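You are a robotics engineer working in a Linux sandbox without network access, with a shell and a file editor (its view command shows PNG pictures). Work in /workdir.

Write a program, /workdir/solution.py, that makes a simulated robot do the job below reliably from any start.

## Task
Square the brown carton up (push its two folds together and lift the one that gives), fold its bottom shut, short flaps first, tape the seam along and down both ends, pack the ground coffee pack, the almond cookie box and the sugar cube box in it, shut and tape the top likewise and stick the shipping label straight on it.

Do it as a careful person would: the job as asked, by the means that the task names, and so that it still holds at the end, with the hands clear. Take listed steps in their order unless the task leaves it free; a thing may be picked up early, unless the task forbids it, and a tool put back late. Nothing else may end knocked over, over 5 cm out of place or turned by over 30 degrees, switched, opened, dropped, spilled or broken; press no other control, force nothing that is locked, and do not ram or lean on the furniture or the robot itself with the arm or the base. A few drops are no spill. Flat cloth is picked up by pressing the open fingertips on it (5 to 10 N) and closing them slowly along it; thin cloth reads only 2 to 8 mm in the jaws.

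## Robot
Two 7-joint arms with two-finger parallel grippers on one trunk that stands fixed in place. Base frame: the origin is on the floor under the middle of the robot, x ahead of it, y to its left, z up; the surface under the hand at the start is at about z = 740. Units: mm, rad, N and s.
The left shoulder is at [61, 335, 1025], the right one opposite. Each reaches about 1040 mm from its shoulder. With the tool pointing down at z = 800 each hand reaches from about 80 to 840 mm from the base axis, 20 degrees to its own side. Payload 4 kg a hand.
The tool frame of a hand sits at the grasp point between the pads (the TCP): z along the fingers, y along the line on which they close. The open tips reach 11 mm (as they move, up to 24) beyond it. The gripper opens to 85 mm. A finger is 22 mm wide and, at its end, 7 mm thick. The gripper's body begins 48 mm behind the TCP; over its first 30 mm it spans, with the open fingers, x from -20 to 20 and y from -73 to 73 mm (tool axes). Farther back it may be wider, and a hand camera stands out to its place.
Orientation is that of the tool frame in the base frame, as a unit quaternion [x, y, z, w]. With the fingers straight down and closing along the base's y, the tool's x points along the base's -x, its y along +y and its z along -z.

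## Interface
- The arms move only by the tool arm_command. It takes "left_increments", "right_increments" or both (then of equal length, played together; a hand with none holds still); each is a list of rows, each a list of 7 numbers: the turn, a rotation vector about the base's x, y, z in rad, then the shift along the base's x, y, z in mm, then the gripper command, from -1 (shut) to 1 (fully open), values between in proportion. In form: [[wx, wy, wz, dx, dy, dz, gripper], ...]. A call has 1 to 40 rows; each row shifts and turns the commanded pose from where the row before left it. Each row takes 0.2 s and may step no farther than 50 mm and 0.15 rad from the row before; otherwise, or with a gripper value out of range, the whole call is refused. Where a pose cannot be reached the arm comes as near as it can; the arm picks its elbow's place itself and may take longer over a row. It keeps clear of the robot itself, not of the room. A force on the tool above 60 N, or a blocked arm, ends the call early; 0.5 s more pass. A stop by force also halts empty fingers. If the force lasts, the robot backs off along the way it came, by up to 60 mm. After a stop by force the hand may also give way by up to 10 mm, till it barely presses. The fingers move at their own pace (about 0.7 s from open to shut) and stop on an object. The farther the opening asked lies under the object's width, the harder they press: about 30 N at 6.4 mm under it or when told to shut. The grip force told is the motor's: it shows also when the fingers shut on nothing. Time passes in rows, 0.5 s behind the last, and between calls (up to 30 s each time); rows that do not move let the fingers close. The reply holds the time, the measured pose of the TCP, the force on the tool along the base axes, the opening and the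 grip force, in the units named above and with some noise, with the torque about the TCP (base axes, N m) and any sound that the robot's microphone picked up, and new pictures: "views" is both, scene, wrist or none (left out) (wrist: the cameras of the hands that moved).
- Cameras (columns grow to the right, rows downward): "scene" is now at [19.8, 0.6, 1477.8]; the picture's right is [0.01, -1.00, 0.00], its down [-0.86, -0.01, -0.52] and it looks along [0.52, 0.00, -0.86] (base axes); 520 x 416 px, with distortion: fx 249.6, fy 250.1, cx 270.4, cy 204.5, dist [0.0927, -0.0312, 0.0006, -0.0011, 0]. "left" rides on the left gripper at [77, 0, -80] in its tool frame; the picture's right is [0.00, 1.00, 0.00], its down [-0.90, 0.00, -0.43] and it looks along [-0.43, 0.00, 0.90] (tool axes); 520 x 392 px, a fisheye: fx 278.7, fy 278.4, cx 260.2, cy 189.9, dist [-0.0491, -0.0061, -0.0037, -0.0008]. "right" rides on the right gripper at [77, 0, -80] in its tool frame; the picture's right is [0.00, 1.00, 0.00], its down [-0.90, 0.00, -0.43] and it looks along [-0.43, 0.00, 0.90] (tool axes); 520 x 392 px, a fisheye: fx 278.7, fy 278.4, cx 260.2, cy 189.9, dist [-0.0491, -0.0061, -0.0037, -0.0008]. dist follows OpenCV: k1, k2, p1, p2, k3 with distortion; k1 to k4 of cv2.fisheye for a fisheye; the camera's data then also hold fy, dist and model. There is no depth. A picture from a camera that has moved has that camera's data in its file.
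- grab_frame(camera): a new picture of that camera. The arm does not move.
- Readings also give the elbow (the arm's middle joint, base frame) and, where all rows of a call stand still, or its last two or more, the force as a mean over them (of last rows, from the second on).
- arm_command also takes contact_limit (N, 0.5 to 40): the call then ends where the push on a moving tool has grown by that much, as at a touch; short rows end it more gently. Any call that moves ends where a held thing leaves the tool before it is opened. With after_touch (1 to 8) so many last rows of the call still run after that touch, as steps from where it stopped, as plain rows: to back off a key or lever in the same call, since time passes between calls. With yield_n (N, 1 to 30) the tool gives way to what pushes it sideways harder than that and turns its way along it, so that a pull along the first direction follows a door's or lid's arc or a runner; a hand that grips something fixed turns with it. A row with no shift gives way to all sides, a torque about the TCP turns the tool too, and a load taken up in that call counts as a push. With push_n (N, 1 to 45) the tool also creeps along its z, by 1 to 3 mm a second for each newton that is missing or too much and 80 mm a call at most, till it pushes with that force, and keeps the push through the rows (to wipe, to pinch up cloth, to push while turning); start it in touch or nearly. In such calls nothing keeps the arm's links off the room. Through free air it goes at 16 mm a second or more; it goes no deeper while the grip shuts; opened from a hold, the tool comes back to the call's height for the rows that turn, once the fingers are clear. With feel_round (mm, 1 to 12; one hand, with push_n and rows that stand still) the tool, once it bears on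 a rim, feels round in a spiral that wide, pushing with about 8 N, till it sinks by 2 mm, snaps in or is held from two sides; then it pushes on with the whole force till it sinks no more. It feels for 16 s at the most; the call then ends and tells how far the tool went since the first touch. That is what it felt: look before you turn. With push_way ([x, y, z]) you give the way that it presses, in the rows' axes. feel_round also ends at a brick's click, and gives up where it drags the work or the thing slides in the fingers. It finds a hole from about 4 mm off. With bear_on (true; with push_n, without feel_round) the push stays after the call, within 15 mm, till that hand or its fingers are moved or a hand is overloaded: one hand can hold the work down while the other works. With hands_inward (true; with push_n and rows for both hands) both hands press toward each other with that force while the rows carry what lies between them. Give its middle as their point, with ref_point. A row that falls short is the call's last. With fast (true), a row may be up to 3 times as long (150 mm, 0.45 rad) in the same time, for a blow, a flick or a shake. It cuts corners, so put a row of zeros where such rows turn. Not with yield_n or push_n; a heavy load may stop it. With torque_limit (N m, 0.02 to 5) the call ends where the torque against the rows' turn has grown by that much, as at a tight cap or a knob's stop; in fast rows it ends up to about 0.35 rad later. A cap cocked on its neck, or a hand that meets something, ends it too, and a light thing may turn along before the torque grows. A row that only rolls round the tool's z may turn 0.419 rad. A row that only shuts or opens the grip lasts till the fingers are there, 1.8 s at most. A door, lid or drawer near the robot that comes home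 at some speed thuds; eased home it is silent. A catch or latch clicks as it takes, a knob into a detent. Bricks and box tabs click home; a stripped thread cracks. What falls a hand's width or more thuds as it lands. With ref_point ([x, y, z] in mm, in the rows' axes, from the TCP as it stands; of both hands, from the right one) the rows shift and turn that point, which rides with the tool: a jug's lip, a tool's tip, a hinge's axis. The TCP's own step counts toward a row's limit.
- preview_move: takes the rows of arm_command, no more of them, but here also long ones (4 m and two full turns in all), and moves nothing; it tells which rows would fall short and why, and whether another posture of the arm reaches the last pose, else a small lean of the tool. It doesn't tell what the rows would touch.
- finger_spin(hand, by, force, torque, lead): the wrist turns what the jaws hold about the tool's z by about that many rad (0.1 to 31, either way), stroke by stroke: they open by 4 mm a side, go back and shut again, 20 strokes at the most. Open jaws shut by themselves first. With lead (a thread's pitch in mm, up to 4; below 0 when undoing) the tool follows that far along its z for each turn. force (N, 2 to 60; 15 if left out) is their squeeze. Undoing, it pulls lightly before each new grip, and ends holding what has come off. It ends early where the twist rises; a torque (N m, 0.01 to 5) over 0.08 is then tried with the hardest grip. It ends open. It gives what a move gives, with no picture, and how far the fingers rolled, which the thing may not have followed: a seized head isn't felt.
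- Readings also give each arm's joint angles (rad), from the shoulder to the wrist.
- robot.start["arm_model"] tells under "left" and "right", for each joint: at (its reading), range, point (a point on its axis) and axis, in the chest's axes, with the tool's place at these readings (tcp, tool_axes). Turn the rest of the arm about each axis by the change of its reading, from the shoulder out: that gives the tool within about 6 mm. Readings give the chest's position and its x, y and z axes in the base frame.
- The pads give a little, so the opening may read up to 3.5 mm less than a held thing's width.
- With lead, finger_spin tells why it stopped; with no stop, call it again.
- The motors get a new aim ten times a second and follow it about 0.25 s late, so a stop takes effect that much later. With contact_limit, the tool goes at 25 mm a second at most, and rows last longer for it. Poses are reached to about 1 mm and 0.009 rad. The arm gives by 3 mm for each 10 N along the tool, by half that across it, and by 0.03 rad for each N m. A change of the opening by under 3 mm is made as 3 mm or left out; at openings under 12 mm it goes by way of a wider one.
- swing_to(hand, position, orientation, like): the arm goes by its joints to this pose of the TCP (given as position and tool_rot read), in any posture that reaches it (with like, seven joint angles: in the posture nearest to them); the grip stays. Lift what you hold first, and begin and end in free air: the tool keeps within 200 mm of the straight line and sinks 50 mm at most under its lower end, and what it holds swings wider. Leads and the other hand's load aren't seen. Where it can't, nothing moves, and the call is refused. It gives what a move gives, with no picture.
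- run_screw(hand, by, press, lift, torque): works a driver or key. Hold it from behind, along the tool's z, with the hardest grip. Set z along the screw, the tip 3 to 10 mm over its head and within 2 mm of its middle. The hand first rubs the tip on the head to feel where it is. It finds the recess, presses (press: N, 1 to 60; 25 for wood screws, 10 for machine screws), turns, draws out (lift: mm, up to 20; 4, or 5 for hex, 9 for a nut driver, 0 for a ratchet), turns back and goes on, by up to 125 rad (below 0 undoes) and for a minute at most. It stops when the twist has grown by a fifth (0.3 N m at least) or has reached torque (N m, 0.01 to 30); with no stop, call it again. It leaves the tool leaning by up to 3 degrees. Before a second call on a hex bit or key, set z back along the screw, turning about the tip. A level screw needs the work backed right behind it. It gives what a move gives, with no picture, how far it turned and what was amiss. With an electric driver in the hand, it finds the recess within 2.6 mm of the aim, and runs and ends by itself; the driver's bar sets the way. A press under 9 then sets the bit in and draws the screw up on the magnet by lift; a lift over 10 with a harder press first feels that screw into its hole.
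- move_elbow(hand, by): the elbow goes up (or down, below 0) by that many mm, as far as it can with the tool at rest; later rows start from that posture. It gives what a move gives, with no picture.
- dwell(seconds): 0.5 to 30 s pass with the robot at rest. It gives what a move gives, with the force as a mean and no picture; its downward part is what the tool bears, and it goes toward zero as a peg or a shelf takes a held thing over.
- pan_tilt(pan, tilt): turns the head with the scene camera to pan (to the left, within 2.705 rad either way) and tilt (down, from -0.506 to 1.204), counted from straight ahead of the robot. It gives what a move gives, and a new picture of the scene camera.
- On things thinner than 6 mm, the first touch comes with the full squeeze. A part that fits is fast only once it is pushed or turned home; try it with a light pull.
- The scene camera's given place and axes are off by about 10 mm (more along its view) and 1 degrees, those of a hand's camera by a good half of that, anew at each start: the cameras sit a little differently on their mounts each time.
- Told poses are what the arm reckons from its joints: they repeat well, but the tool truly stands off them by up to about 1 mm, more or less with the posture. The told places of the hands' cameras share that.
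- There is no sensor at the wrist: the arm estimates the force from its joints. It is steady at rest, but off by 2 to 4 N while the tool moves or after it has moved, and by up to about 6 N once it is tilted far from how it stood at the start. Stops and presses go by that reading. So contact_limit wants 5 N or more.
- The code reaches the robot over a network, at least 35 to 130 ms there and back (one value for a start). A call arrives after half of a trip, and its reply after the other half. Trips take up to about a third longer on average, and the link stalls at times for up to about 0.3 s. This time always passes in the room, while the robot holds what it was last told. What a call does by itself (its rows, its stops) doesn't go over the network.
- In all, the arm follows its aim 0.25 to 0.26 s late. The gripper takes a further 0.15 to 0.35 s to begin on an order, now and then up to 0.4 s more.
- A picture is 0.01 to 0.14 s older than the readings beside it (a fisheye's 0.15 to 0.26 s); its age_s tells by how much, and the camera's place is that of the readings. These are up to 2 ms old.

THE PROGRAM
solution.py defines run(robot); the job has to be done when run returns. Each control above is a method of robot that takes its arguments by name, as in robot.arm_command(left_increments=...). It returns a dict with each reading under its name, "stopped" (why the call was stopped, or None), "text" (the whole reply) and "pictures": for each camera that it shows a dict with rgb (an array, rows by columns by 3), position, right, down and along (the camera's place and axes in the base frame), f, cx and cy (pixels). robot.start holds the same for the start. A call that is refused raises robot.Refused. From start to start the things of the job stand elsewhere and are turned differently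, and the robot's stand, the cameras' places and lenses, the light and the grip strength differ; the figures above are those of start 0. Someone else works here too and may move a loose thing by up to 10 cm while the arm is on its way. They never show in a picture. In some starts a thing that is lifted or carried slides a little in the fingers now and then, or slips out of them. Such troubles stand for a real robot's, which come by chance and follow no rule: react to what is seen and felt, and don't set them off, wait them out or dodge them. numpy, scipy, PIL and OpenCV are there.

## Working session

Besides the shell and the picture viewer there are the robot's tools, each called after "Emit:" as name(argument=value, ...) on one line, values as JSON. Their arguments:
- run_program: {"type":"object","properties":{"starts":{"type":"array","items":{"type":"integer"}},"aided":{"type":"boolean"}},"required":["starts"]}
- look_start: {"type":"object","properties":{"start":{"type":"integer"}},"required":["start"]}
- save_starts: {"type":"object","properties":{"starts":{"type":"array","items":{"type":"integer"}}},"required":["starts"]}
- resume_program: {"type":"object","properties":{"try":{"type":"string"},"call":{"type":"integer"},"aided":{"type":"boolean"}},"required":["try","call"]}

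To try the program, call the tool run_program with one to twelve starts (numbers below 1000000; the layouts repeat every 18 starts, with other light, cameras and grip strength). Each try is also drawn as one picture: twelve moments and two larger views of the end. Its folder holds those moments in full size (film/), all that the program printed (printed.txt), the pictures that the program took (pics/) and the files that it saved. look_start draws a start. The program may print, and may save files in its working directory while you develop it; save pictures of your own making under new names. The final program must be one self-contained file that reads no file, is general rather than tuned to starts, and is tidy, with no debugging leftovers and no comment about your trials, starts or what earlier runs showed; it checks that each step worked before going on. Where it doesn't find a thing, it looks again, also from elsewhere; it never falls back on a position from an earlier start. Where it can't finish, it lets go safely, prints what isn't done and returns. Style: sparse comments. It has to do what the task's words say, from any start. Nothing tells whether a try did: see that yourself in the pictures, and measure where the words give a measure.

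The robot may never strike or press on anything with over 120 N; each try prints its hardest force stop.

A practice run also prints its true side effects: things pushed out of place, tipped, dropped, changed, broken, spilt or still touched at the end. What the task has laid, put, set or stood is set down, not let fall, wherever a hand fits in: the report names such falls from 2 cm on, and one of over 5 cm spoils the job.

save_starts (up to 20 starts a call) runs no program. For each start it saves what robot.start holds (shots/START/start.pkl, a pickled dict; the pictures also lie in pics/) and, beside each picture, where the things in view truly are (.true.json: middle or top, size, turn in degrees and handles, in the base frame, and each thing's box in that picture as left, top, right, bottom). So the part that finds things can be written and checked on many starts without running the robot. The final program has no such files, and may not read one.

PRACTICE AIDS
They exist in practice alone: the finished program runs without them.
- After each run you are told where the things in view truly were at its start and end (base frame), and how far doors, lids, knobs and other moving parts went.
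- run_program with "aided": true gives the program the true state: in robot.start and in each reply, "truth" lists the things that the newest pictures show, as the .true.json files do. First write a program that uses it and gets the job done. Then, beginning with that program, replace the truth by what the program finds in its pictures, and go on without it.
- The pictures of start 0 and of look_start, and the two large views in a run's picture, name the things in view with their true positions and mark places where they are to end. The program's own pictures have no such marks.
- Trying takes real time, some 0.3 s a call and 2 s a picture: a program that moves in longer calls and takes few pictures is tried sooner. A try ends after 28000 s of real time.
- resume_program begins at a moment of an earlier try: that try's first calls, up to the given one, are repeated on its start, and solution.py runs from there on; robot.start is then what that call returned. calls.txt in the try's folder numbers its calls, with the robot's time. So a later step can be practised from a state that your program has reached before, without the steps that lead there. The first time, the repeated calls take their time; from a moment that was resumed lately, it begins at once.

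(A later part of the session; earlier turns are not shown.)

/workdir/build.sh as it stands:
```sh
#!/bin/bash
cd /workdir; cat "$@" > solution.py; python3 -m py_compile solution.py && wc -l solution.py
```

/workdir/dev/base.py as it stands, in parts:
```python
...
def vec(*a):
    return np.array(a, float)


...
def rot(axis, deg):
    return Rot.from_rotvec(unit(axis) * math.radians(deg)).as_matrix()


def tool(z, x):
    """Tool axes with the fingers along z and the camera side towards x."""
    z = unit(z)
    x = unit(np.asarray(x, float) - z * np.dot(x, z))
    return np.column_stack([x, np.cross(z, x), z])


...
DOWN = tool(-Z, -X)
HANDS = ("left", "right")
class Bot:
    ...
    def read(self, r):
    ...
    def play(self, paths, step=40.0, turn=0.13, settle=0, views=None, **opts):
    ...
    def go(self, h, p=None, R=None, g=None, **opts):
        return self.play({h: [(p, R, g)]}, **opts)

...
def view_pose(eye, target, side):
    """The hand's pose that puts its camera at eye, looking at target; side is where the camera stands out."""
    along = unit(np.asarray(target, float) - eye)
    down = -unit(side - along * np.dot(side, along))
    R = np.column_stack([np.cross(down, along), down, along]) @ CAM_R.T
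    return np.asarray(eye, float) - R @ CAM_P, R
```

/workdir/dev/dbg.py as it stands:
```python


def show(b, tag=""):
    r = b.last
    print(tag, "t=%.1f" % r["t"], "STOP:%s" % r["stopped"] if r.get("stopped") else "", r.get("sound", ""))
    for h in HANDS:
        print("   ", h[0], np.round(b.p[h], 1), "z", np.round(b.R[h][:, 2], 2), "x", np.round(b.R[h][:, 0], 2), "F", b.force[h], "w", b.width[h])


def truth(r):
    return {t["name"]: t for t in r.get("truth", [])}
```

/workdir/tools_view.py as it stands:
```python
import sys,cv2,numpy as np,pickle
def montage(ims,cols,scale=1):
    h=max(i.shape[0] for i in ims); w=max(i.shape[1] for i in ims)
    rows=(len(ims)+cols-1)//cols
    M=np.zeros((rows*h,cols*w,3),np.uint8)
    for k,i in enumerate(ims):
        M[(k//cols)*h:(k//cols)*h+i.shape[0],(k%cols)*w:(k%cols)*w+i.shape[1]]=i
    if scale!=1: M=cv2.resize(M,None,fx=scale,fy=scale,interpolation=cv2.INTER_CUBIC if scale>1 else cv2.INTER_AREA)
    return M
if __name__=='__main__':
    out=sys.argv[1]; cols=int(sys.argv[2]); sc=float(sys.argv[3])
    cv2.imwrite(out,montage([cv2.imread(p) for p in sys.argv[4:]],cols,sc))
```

```bash
cd /workdir; ls runs/002_start0 runs/002_start0/pics runs/002_start0/film; cat runs/002_start0/calls.txt | cut -c1-200; sed -n 2,30p runs/002_start0/printed.txt | cut -c1-1200; cd runs/002_start0/pics; python3 /workdir/tools_view.py /workdir/tmp/a.png 1 3 $(ls *right.png | sed -n 2p);  python3 /workdir/tools_view.py /workdir/tmp/b.png 2 1.5 $(ls *right.png | sed -n 3,6p);  python3 /workdir/tools_view.py /workdir/tmp/c.png 3 1 $(ls *right.png | sed -n 7,8p) $(ls *left.png | sed -n 2,4p)
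```

```text
runs/002_start0:
calls.txt
film
film.png
pics
printed.txt
solution.py

runs/002_start0/film:
00_0s.png
01_5s.png
02_5s.png
03_13s.png
04_13s.png
05_19s.png
06_19s.png
07_25s.png
08_25s.png
09_30s.png
10_30s.png
11_30s.png

runs/002_start0/pics:
000_left.json
000_left.png
000_right.json
000_right.png
000_scene.json
000_scene.png
002_right.json
002_right.png
005_right.json
005_right.png
006_right.json
006_right.png
007_right.json
007_right.png
009_right.json
009_right.png
010_right.json
010_right.png
012_right.json
012_right.png
014_left.json
014_left.png
016_left.json
016_left.png
017_left.json
017_left.png
1 1.4 s arm_command
2 3.6 s arm_command
3 5.5 s arm_command
4 7.7 s arm_command
5 9.3 s arm_command
6 13.1 s arm_command
7 14.7 s arm_command
8 18.6 s arm_command
9 20.2 s arm_command
10 22.3 s arm_command
11 24.5 s arm_command
12 26.6 s arm_command
13 30.3 s arm_command
((540, -183, 1050), (785, -183, 873)) t=3.6  
    l [ 440.6  130.3 1070.1] z [ 0.  0. -1.] x [-1. -0. -0.] F [-0.3  0.3  0.2] w 85.3
    r [ 645.5 -182.3 1016.7] z [ 0.48  0.   -0.88] x [-0.88 -0.01 -0.48] F [-0.9  1.8  0.9] w 85.3
t: 3.6
left_position: [440.6, 130.3, 1070.1]
left_tool_rot: [-0.001, 1.0, 0.0, 0.0]
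left_wrist_force: [-0.3, 0.3, 0.2]
left_mean force: [-0.29, 0.3, 0.23]
left_torque: [0.01, -0.04, -0.03]
left_grip_width: 85.3
left_grip_force: 0.1
left_joint angles: [0.108, 0.335, -0.532, 1.424, 0.169, 1.429, 2.501]
left_elbow: [195.0, 322.2, 1423.0]
right_position: [645.5, -182.3, 1016.7]
right_tool_rot: [-0.004, 0.969, 0.0, 0.245]
right_wrist_force: [-0.9, 1.8, 0.9]
right_mean force: [0.2, 1.96, 0.67]
right_torque: [-0.22, -0.14, -0.09]
right_grip_width: 85.3
right_grip_force: 0.1
right_joint angles: [-0.175, 0.543, -0.794, 1.522, 0.794, 0.883, 2.278]
right_elbow: [268.8, -373.8, 1387.1]
right joints allow a turn about the tool's z of: [6.283, -0.873]
chest position: [0.0, 0.0, 1024.9]
chest axes: [[1.0, 0.0, 0.0], [0.0, 1.0, 0.0], [0.0, 0.0, 1.0]]
head pan, tilt: [0.007, 1.026]
{'stopped': None, 't': 3.6, 'left_position': [440.6, 130.3, 1070.1], 'left_tool_rot': [-0.001, 1.0, 0.0, 0.0], 'left_wrist_force': [-0.3, 0.3, 0.2], 'left_mean force': [-0.29, 0.3, 0.23], 'left_torque': [0.01, -0.04, -0.03], 'left_grip_width': 85.3, 'left_grip_force': 0.1, 'left_joint angles': [0.108, 0.335, -0.532, 1.424, 0.169, 1.429, 2.501], 'left_elbow': [195.0, 322.2, 1423.0], 'right_position': [645.5, -182.3, 1016.7], 'right_tool_rot': [-0.004, 0.969, 0.0, 0.245], 'right_wrist_force': [-0.9, 1.8, 0.9], 'right_mean force': [0.2, 1.96, 0.67], 'right_torque': [-0.22, -0.14, -0.09], 'right_grip_width': 85.3, 'right_grip_force': 0.1, 'right_joint angles': [-0.175, 0.543, -0.794, 1.522, 0.794, 0.883, 2.278], 'right_elbow': [268.8, -373.8, 1387.1], "right joints allow a turn about the tool's z of": [6.283, -0.873], 'chest position': [0.0, 0.0, 1024.9], 'chest axes': [[1.0, 0.0, 0.0], [0.0, 1.0, 0.0], [0.0, 0.0, 1.0]], 'head pan, tilt': [0.007, 1.026]}
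((456, -470, 1000), (460, -470, 740)) t=7.7  
    l [ 440.8  130.2 1070.1] z [ 0.  0. -1.] x [-1. -0. -0.] F [-0.4 -0.3 -0.5] w 85.3
```

View /workdir/tmp/a.png

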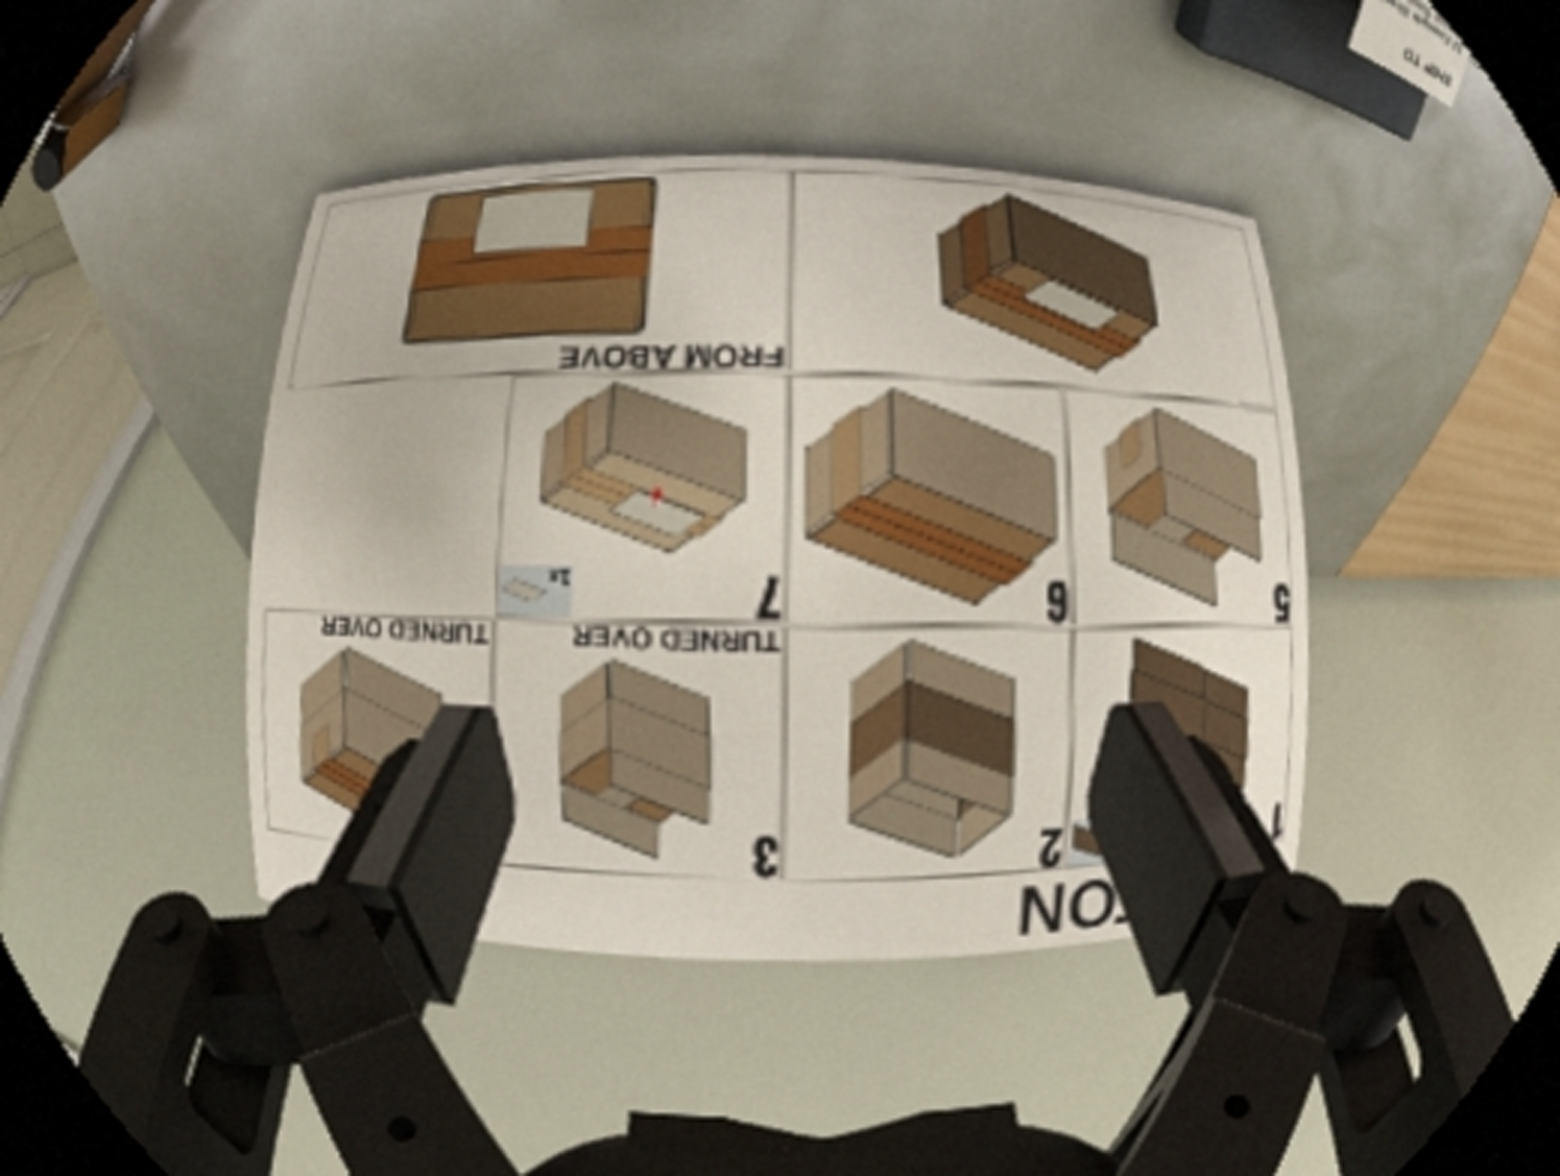

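View /workdir/tmp/b.png

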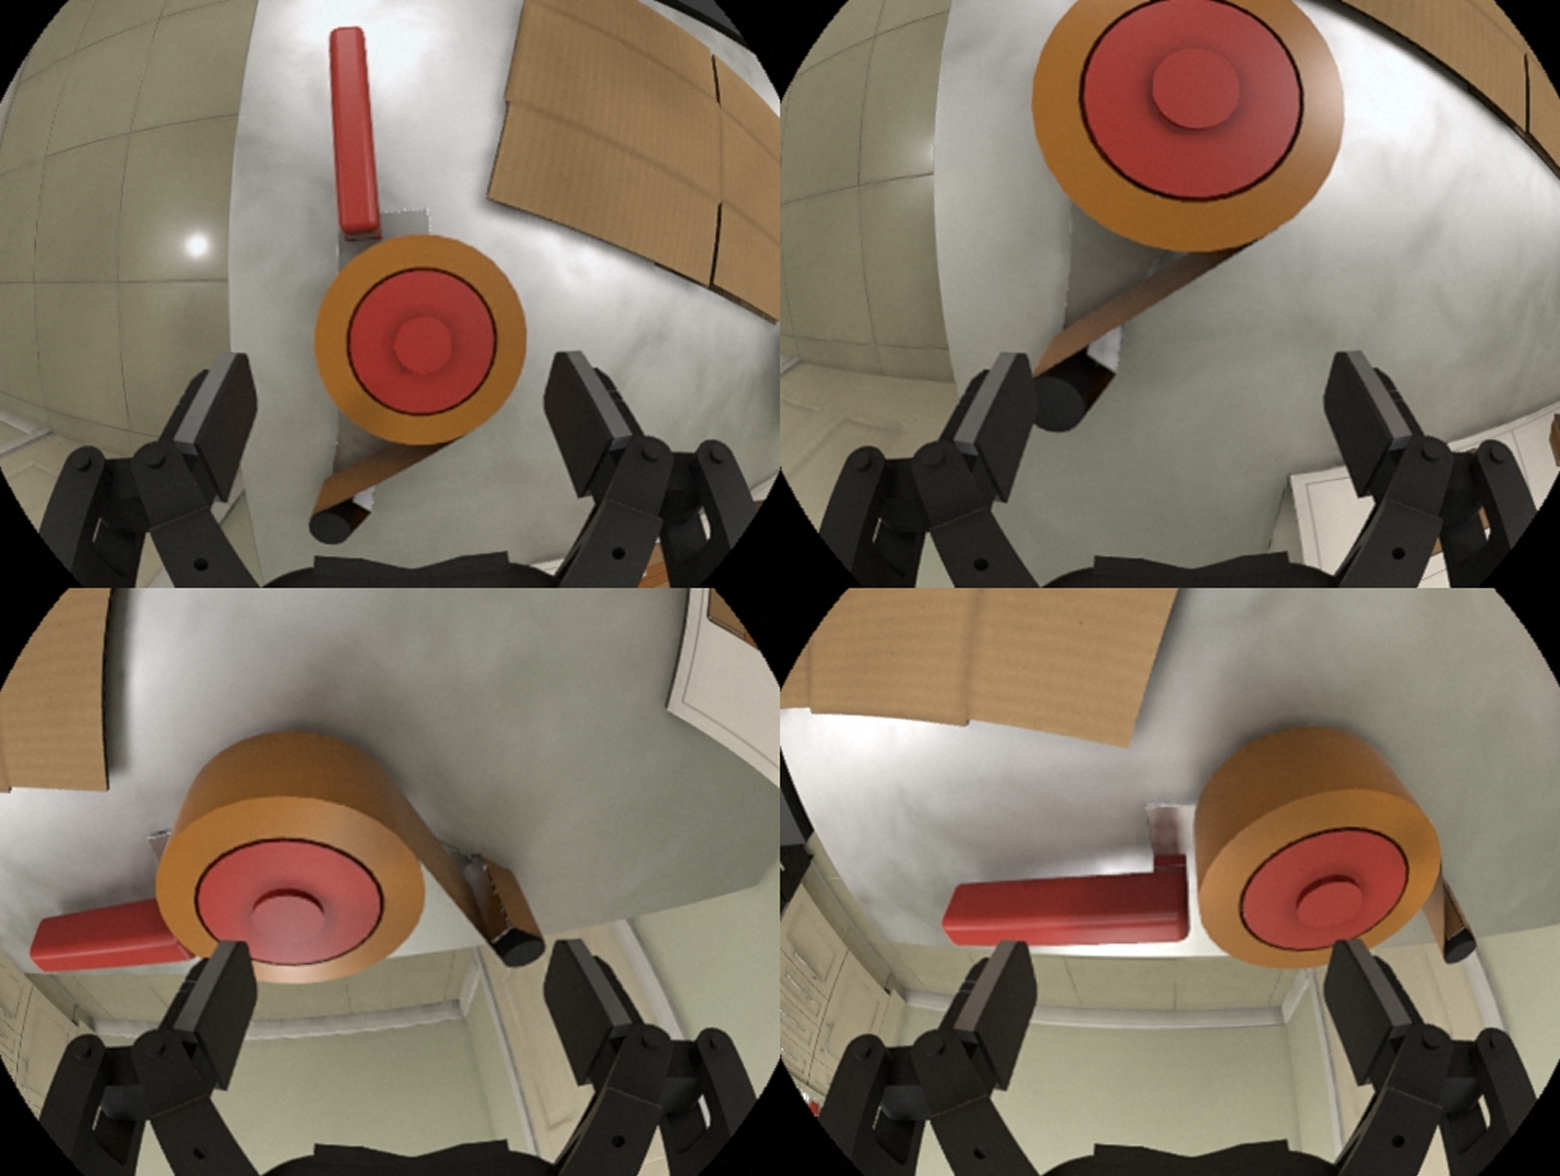

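View /workdir/tmp/c.png

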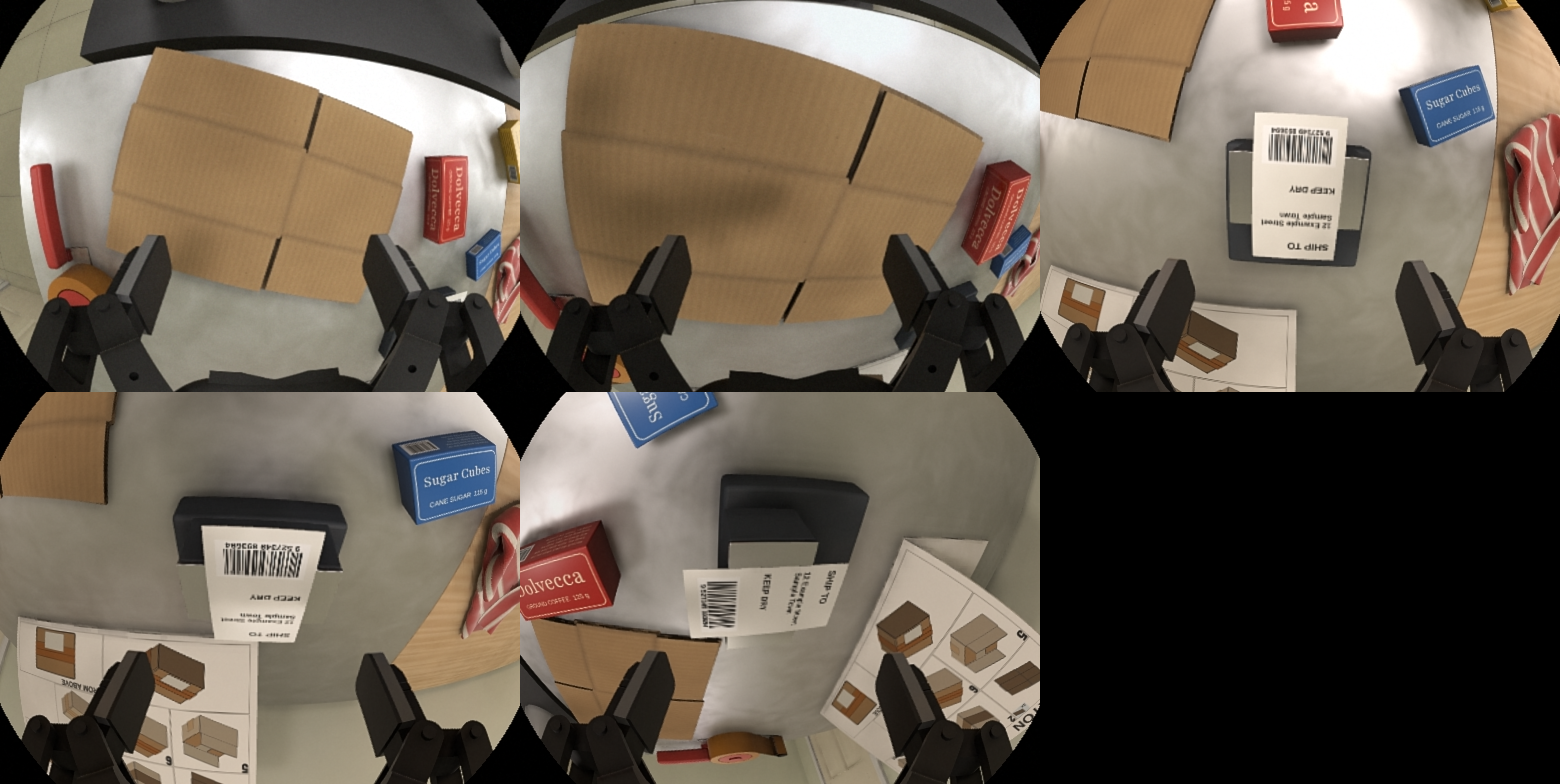

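```bash
cd /workdir; cat > dev/e1.py <<'EOF'


def run(robot):
    b = Bot(robot)
    def see(h, eye, tgt, side):
        p, R = view_pose(vec(*eye), vec(*tgt), vec(*side))
        r = b.go(h, p, R, settle=3, views="wrist")
        print(np.round(p), np.round(b.p[h]), r["stopped"])
        return r
    b.go("right", vec(500, -400, 1000), DOWN)
    see("right", (585, -485, 925), (600, -485, 780), (-1, 0, 0))
    see("right", (570, -440, 915), (570, -460, 780), (0, 1, 0))
    b.go("right", vec(560, -400, 950))
    see("right", (680, -400, 890), (590, -480, 790), (1, 1, 0))
    b.go("right", vec(600, -450, 950))
    see("right", (700, -480, 880), (590, -480, 790), (1, 0, 0))
    b.go("right", vec(560, -400, 950), tool(-Z, Y))
    b.go("right", vec(560, -450, 950), DOWN)
    b.go("right", vec(560, -500, 950), tool(-Z, -Y))
    see("right", (580, -620, 870), (570, -480, 780), (0, -1, 0))
    see("right", (480, -650, 870), (480, -480, 780), (0, -1, 0))
    see("right", (400, -630, 870), (400, -480, 780), (0, -1, 0))
EOF
./build.sh dev/base.py dev/dbg.py dev/e1.py
```

```text
139 solution.py
```

Emit:
run_program(starts=[0])

```text
start 0: the program ran to its end; ended at 28 s after 13 calls; force stops 0; side effects: none; picture: runs/003_start0/film.png
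truly, at the start (base frame, mm): brown carton middle [360.0, -152.0, 742.0], turned -106.0 degrees; ground coffee pack middle [356.0, 32.0, 760.0], turned 5.0 degrees; brown carton inside top [317.0, -140.0, 813.0], turned -106.0 degrees; almond cookie box middle [275.0, 252.0, 759.0], turned -153.0 degrees; sugar cube box middle [463.0, 172.0, 755.0], turned 114.0 degrees; shipping label middle [531.0, 30.0, 815.0], turned -93.0 degrees; brown carton front top flap middle [442.0, -177.0, 742.0], turned to 0.0 degrees (shut 90.0, open 0.0); brown carton left top flap middle [447.0, -147.0, 748.0], turned to 0.0 degrees (shut 90.0, open 0.0); brown carton back top flap middle [403.0, -311.0, 751.0], turned to 0.0 degrees (shut 90.0, open 0.0); carton leaflet middle [785.0, -183.0, 873.0], turned -91.0 degrees; red tape gun middle [456.0, -470.0, 769.0], turned 5.0 degrees; brown carton left wall middle [368.0, -124.0, 748.0], turned to 2.0 degrees (shut 90.0, open 0.0); brown carton back wall middle [320.0, -287.0, 751.0], turned to 178.0 degrees (shut 90.0, open 0.0); label feeder middle [561.0, 29.0, 777.0], turned -93.0 degrees; brown carton left bottom flap middle [289.0, -100.0, 748.0], turned to 0.0 degrees (shut 90.0, open 0.0); brown carton front bottom flap middle [277.0, -128.0, 742.0], turned to 0.0 degrees (shut 90.0, open 0.0)
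truly, at the end (base frame, mm): brown carton middle [360.0, -152.0, 742.0], turned -106.0 degrees; ground coffee pack middle [356.0, 32.0, 760.0], turned 5.0 degrees; brown carton inside top [317.0, -140.0, 813.0], turned -106.0 degrees; almond cookie box middle [275.0, 252.0, 759.0], turned -153.0 degrees; sugar cube box middle [463.0, 172.0, 755.0], turned 114.0 degrees; shipping label middle [531.0, 30.0, 815.0], turned -93.0 degrees; red tape gun middle [456.0, -470.0, 769.0], turned 5.0 degrees; brown carton right top flap middle [391.0, -339.0, 744.0], turned to -0.0 degrees (shut 90.0, open 0.0); brown carton back top flap middle [403.0, -311.0, 751.0], turned to 0.0 degrees (shut 90.0, open 0.0); label feeder middle [561.0, 29.0, 777.0], turned -93.0 degrees; brown carton right wall middle [312.0, -316.0, 744.0], turned to 2.0 degrees (shut 90.0, open 0.0); brown carton back wall middle [320.0, -287.0, 751.0], turned to 178.0 degrees (shut 90.0, open 0.0); brown carton front top flap middle [442.0, -177.0, 742.0], turned to 0.0 degrees (shut 90.0, open 0.0); carton leaflet middle [785.0, -183.0, 873.0], turned -91.0 degrees; brown carton left top flap middle [447.0, -147.0, 748.0], turned to 0.0 degrees (shut 90.0, open 0.0); brown carton left wall middle [368.0, -124.0, 748.0], turned to 2.0 degrees (shut 90.0, open 0.0)
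truly, parts that move: brown carton front top flap turns from 90 (shut) to 0 (open) degrees: 0 at the start, 0 to 0 on the way, 0 at the end; brown carton left top flap turns from 90 (shut) to 0 (open) degrees: 0 at the start, 0 to 0 on the way, 0 at the end; brown carton back top flap turns from 90 (shut) to 0 (open) degrees: 0 at the start, 0 to 0 on the way, 0 at the end; brown carton left wall turns from 90 (shut) to 0 (open) degrees: 2 at the start, 2 to 2 on the way, 2 at the end; brown carton back wall turns from 90 (shut) to 0 (open) degrees: 178 at the start, 178 to 178 on the way, 178 at the end; brown carton left bottom flap turns from 90 (shut) to 0 (open) degrees: 0 at the start, 0 to 0 on the way, 0 at the end; brown carton front bottom flap turns from 90 (shut) to 0 (open) degrees: 0 at the start, 0 to 0 on the way, 0 at the end; brown carton back bottom flap turns from 90 (shut) to 0 (open) degrees: 0 at the start, 0 to 0 on the way, 0 at the end
[ 631. -485.  824.] [ 632. -485.  823.] None
[ 570. -490.  816.] [ 570. -490.  817.] None
[ 605. -471.  850.] [ 605. -470.  849.] None
[ 596. -480.  840.] [ 597. -481.  839.] None
[ 577. -512.  842.] [ 559. -467.  948.] None
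[ 480. -540.  852.] [ 557. -466.  947.] None
[ 400. -522.  846.] [ 554. -466.  945.] None
```

```bash
cd /workdir; cd runs/003_start0/pics;  python3 /workdir/tools_view.py /workdir/tmp/b.png 2 1.5 $(ls *right.png | sed -n 2,5p); ls; python3 - <<'EOF'
import cv2,glob
fs=sorted(glob.glob('../film/*.png')); print([ (f,cv2.imread(f).shape) for f in fs[:2]])
EOF
```

```text
000_left.json
000_left.png
000_right.json
000_right.png
000_scene.json
000_scene.png
002_right.json
002_right.png
003_right.json
003_right.png
006_right.json
006_right.png
009_right.json
009_right.png
015_right.json
015_right.png
016_right.json
016_right.png
017_right.json
017_right.png
[('../film/00_0s.png', (400, 640, 3)), ('../film/01_0s.png', (400, 640, 3))]
```

View /workdir/tmp/b.png

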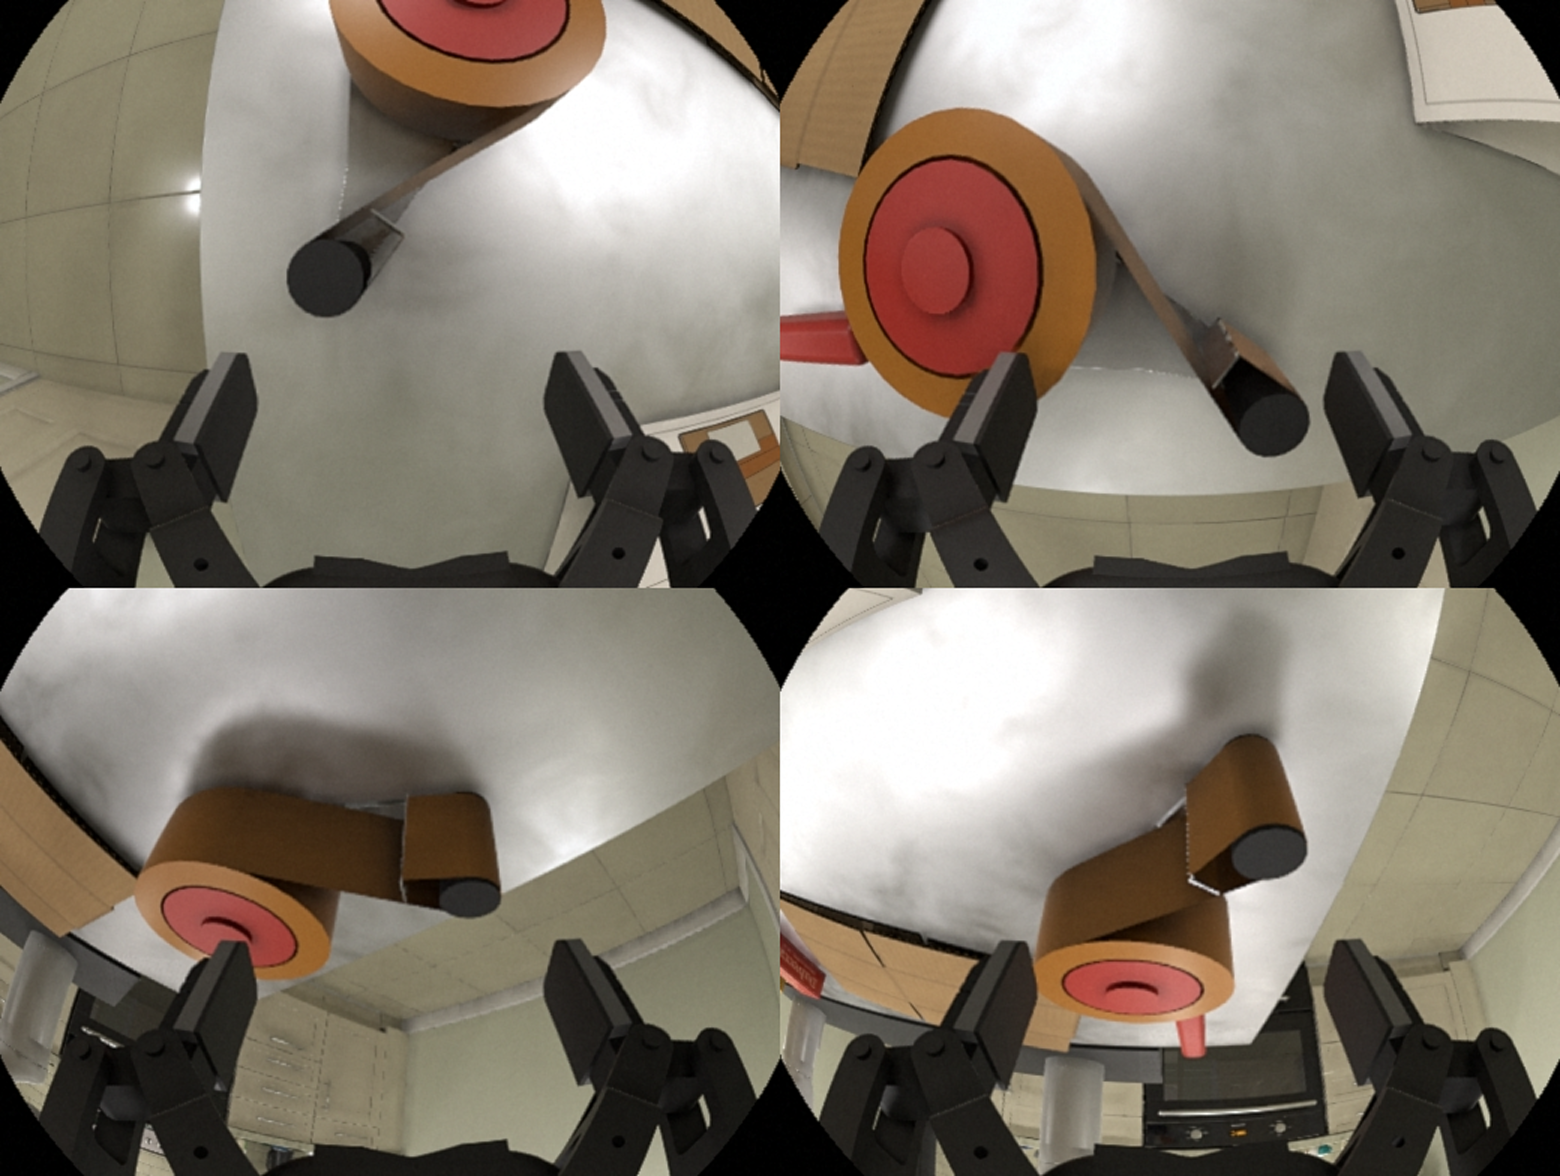

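View /workdir/runs/003_start0/film.png

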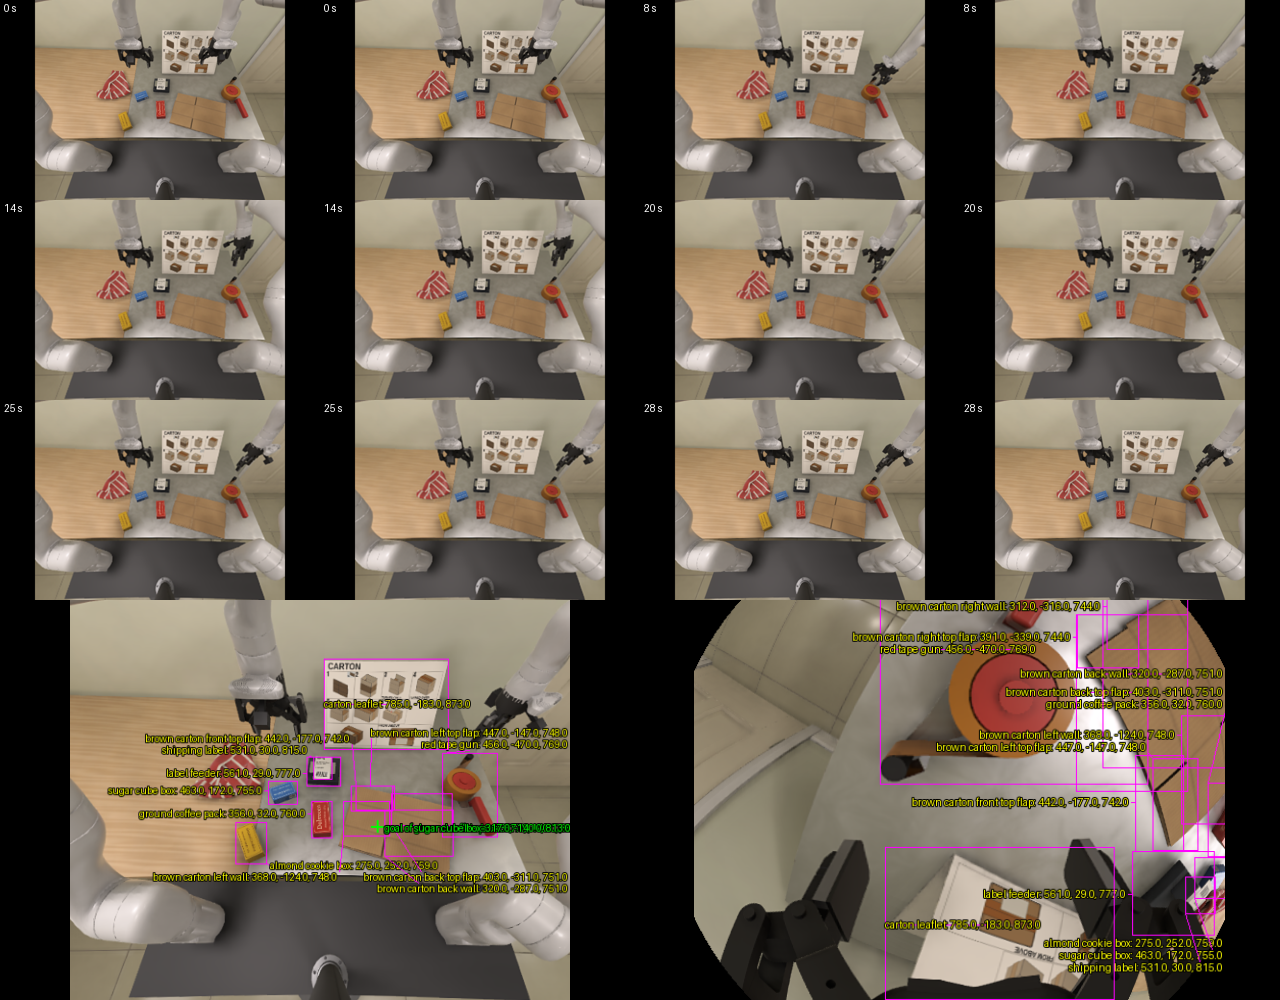

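```bash
cd /workdir; cat > dev/cam.py <<'EOF'


class View:
    """A picture with the camera that took it."""

    def __init__(self, pic):
        self.rgb = np.asarray(pic["rgb"])
        self.eye = vec(*pic["position"])
        self.axes = Rot.from_matrix(np.column_stack([pic["right"], pic["down"], pic["along"]])).as_matrix()
        self.f = vec(pic["f"], pic.get("fy", pic["f"]))
        self.c = vec(pic["cx"], pic["cy"])
        self.k = np.zeros(5)
        d = np.asarray(pic.get("dist", []), float)
        self.k[:len(d)] = d
        self.fisheye = pic.get("model") == "fisheye"

    def project(self, P):
        q = (np.asarray(P, float) - self.eye) @ self.axes
        x, y, z = q[..., 0], q[..., 1], q[..., 2]
        k = self.k
        if self.fisheye:
            r = np.maximum(np.hypot(x, y), 1e-9)
            t = np.arctan2(r, z)
            s = t * (1 + t**2 * (k[0] + t**2 * (k[1] + t**2 * (k[2] + t**2 * k[3])))) / r
            uv, bad = np.stack([x * s, y * s], -1), t > 1.25
        else:
            x, y = x / np.maximum(z, 1e-6), y / np.maximum(z, 1e-6)
            r = x * x + y * y
            s = 1 + r * (k[0] + r * (k[1] + r * k[4]))
            uv = np.stack([x * s + 2 * k[2] * x * y + k[3] * (r + 2 * x * x),
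                           y * s + k[2] * (r + 2 * y * y) + 2 * k[3] * x * y], -1)
            bad = r > 2.6
        return np.where(bad[..., None], -1e4, uv * self.f + self.c)

    def rays(self, uv):
        uv = np.asarray(uv, float)
        K = np.array([[self.f[0], 0, self.c[0]], [0, self.f[1], self.c[1]], [0, 0, 1]])
        pts = uv.reshape(-1, 1, 2)
        xy = cv2.fisheye.undistortPoints(pts, K, self.k[:4]) if self.fisheye else cv2.undistortPoints(pts, K, self.k)
        d = np.concatenate([xy.reshape(-1, 2), np.ones((len(pts), 1))], 1) @ self.axes.T
        return (d / np.linalg.norm(d, axis=1, keepdims=True)).reshape(uv.shape[:-1] + (3,))

    def at_height(self, uv, z):
        d = self.rays(uv)
        return self.eye + d * ((z - self.eye[2]) / d[..., 2])[..., None]

    def sample(self, P, image=None):
        uv = self.project(P).astype(np.float32)
        return cv2.remap(self.rgb if image is None else image, uv[..., 0], uv[..., 1], cv2.INTER_LINEAR)
EOF
cat > dv.py <<'EOF'
import json,glob,os,sys
exec(open('/workdir/dev/base.py').read()); exec(open('/workdir/dev/cam.py').read())
from tools_view import montage
def loadpic(path):
    path=path.replace('.png','')
    d=json.load(open(path+'.json')); d['rgb']=cv2.imread(path+'.png')[...,::-1].copy(); return d
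def load(path): return View(loadpic(path))
def plane(v,o,ex,ey,rx,ry,res=0.25,grid=10):
    a=np.arange(rx[0],rx[1],res); b=np.arange(ry[1],ry[0],-res)
    P=np.asarray(o,float)+a[None,:,None]*np.asarray(ex,float)+b[:,None,None]*np.asarray(ey,float)
    im=v.sample(P)[...,::-1].copy()
    if grid:
        ov=im.copy()
        for g in range(int(np.ceil(rx[0]/grid))*grid,int(rx[1]),grid):
            c=int(round((g-rx[0])/res)); cv2.line(ov,(c,0),(c,im.shape[0]),(255,255,0) if g%(5*grid) else (0,255,0),1)
            if g%(2*grid)==0: cv2.putText(im,str(g),(c+2,12),0,0.4,(0,255,255),1); cv2.putText(ov,str(g),(c+2,12),0,0.4,(0,255,255),1)
        for g in range(int(np.ceil(ry[0]/grid))*grid,int(ry[1]),grid):
            c=int(round((ry[1]-g)/res)); cv2.line(ov,(0,c),(im.shape[1],c),(255,255,0) if g%(5*grid) else (0,255,0),1)
            if g%(2*grid)==0: cv2.putText(im,str(g),(2,c-2),0,0.4,(0,255,255),1); cv2.putText(ov,str(g),(2,c-2),0,0.4,(0,255,255),1)
        im=cv2.addWeighted(im,0.7,ov,0.3,0)
    return im
def save(n,im): cv2.imwrite('/workdir/tmp/'+n+'.png',im)
EOF
python3 - <<'EOF'
from dv import *
Rg=rot(Z,5); ex,ey=Rg[:,0],Rg[:,1]
a=plane(load('runs/002_start0/pics/005_right'),(456,-470,794),ex,ey,(-170,170),(-80,80),0.25)
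b=plane(load('runs/003_start0/pics/002_right'),(456,-470,794),ex,ey,(-0,170),(-80,80),0.25)
c=plane(load('runs/003_start0/pics/003_right'),(456,-470,794),ex,ey,(-0,170),(-80,80),0.25)
save('a',np.vstack([a,np.hstack([b,c])]))
EOF
```

```text
(no output)
```

View /workdir/tmp/a.png

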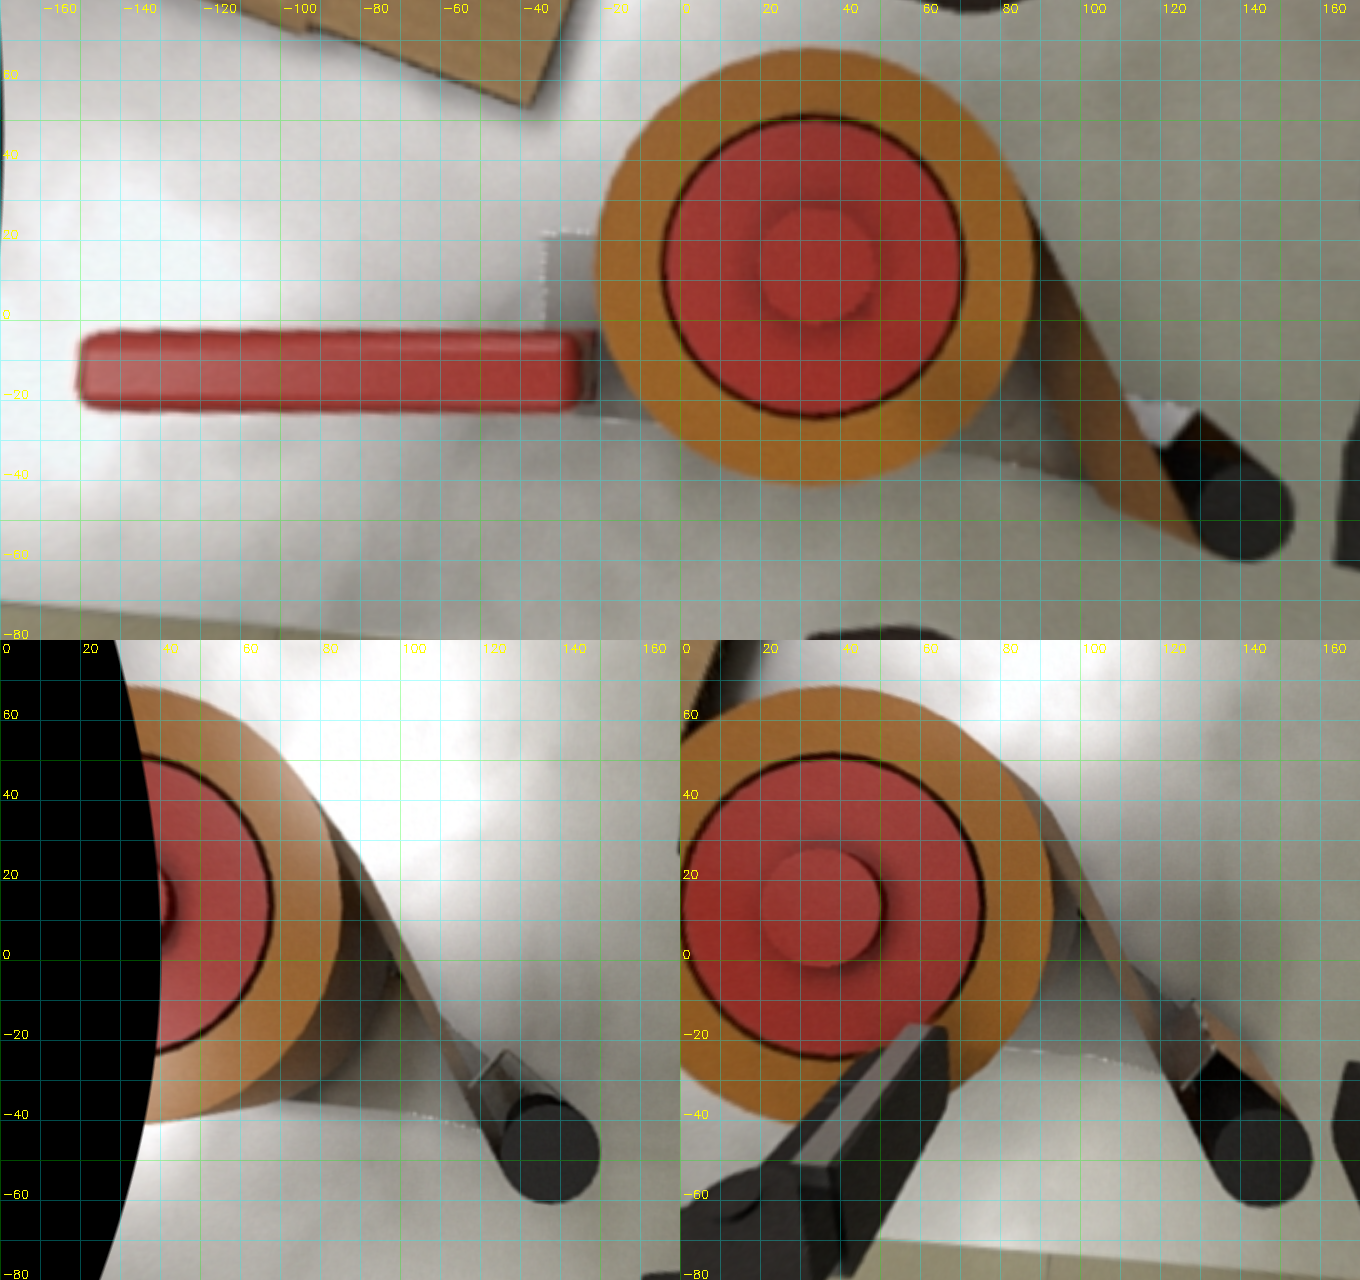

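```bash
cd /workdir; cat > dev/dbg.py <<'EOF'


def show(b, tag=""):
    r = b.last
    s = "%s t=%.1f" % (tag, r["t"]) + (" STOP:%s" % r["stopped"] if r.get("stopped") else "")
    s += "".join(" %s=%s" % (k, v) for k, v in r.items() if "sound" in k or "heard" in k)
    for h in HANDS:
        s += " | %s %s F%s w%.0f" % (h[0], np.round(b.p[h]).astype(int), np.round(r.get(h + "_mean force", b.force[h]), 1), b.width[h])
    print(s)


def truth(r):
    return {t["name"].replace("brown carton ", ""): t for t in r.get("truth", [])}


def peek(b, tag="", cam="scene"):
    T = truth(b.robot.grab_frame(camera=cam))
    c = T.get("brown carton")
    s = "   T %s " % tag + ("c=%s yaw=%s tilt=%s " % (c["centre"], c["yaw"], c["tilt"]) if c else "")
    s += " ".join("%s=%.0f" % ("".join(w[0] for w in n.split()[:2]), t["now"]) for n, t in sorted(T.items()) if "now" in t)
    print(s)
    return T
EOF
cat > dev/e1.py <<'EOF'


def run(robot):
    b = Bot(robot)
    T = truth(robot.start)
    c = vec(*T["brown carton"]["centre"]); c[2] = 740
    u = rot(Z, T["brown carton"]["yaw"])[:, 0]
    hh = np.cross(Z, u)
    RL = rot(hh, -20) @ tool(-Z, -hh)
    RR = tool(-Z, -hh)
    pl = c - u * 125 + Z * 26
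    pr = c + u * 258 + Z * 27
    b.play({"left": [(pl + Z * 100, RL, 0)], "right": [(pr + Z * 100, RR, 0)]}, settle=2)
    b.play({"left": [(pl + Z * 20, RL, 0)], "right": [(pr + Z * 20, RR, 0)]}, settle=2, views="both")
    show(b, "above")
    for h in HANDS:
        b.go(h, b.p[h] - Z * 30, step=3, contact_limit=6); show(b, "touch " + h)
        b.go(h, b.p[h] + Z * 2, settle=3); show(b, "up")
    peek(b)
    b.go("left", b.p["left"] + u * 9, step=3, settle=3); show(b, "left in")
    peek(b)
    b.go("right", b.p["right"] - u * 25, step=2, contact_limit=10); show(b, "right in")
    b.go("right", settle=3, views="both"); show(b)
    peek(b)
    p0 = b.p["right"].copy()
    for a in (5, 10, 15, 20, 30, 40, 50, 60, 70):
        r = math.radians(a)
        p = p0 + u * (140 * (math.cos(r) - 1) - 3) + Z * 140 * math.sin(r)
        b.go("right", p, step=5, settle=3); show(b, "a=%d" % a)
        peek(b)
    b.go("right", b.p["right"] + u * 60, step=5, settle=3); show(b, "released")
    peek(b)
    b.go("right", b.p["right"] + u * 40 + Z * 50, step=5, settle=3); show(b, "released")
    peek(b)
    robot.dwell(seconds=10)
    peek(b)
EOF
./build.sh dev/base.py dev/dbg.py dev/e1.py
```

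```text
164 solution.py
```

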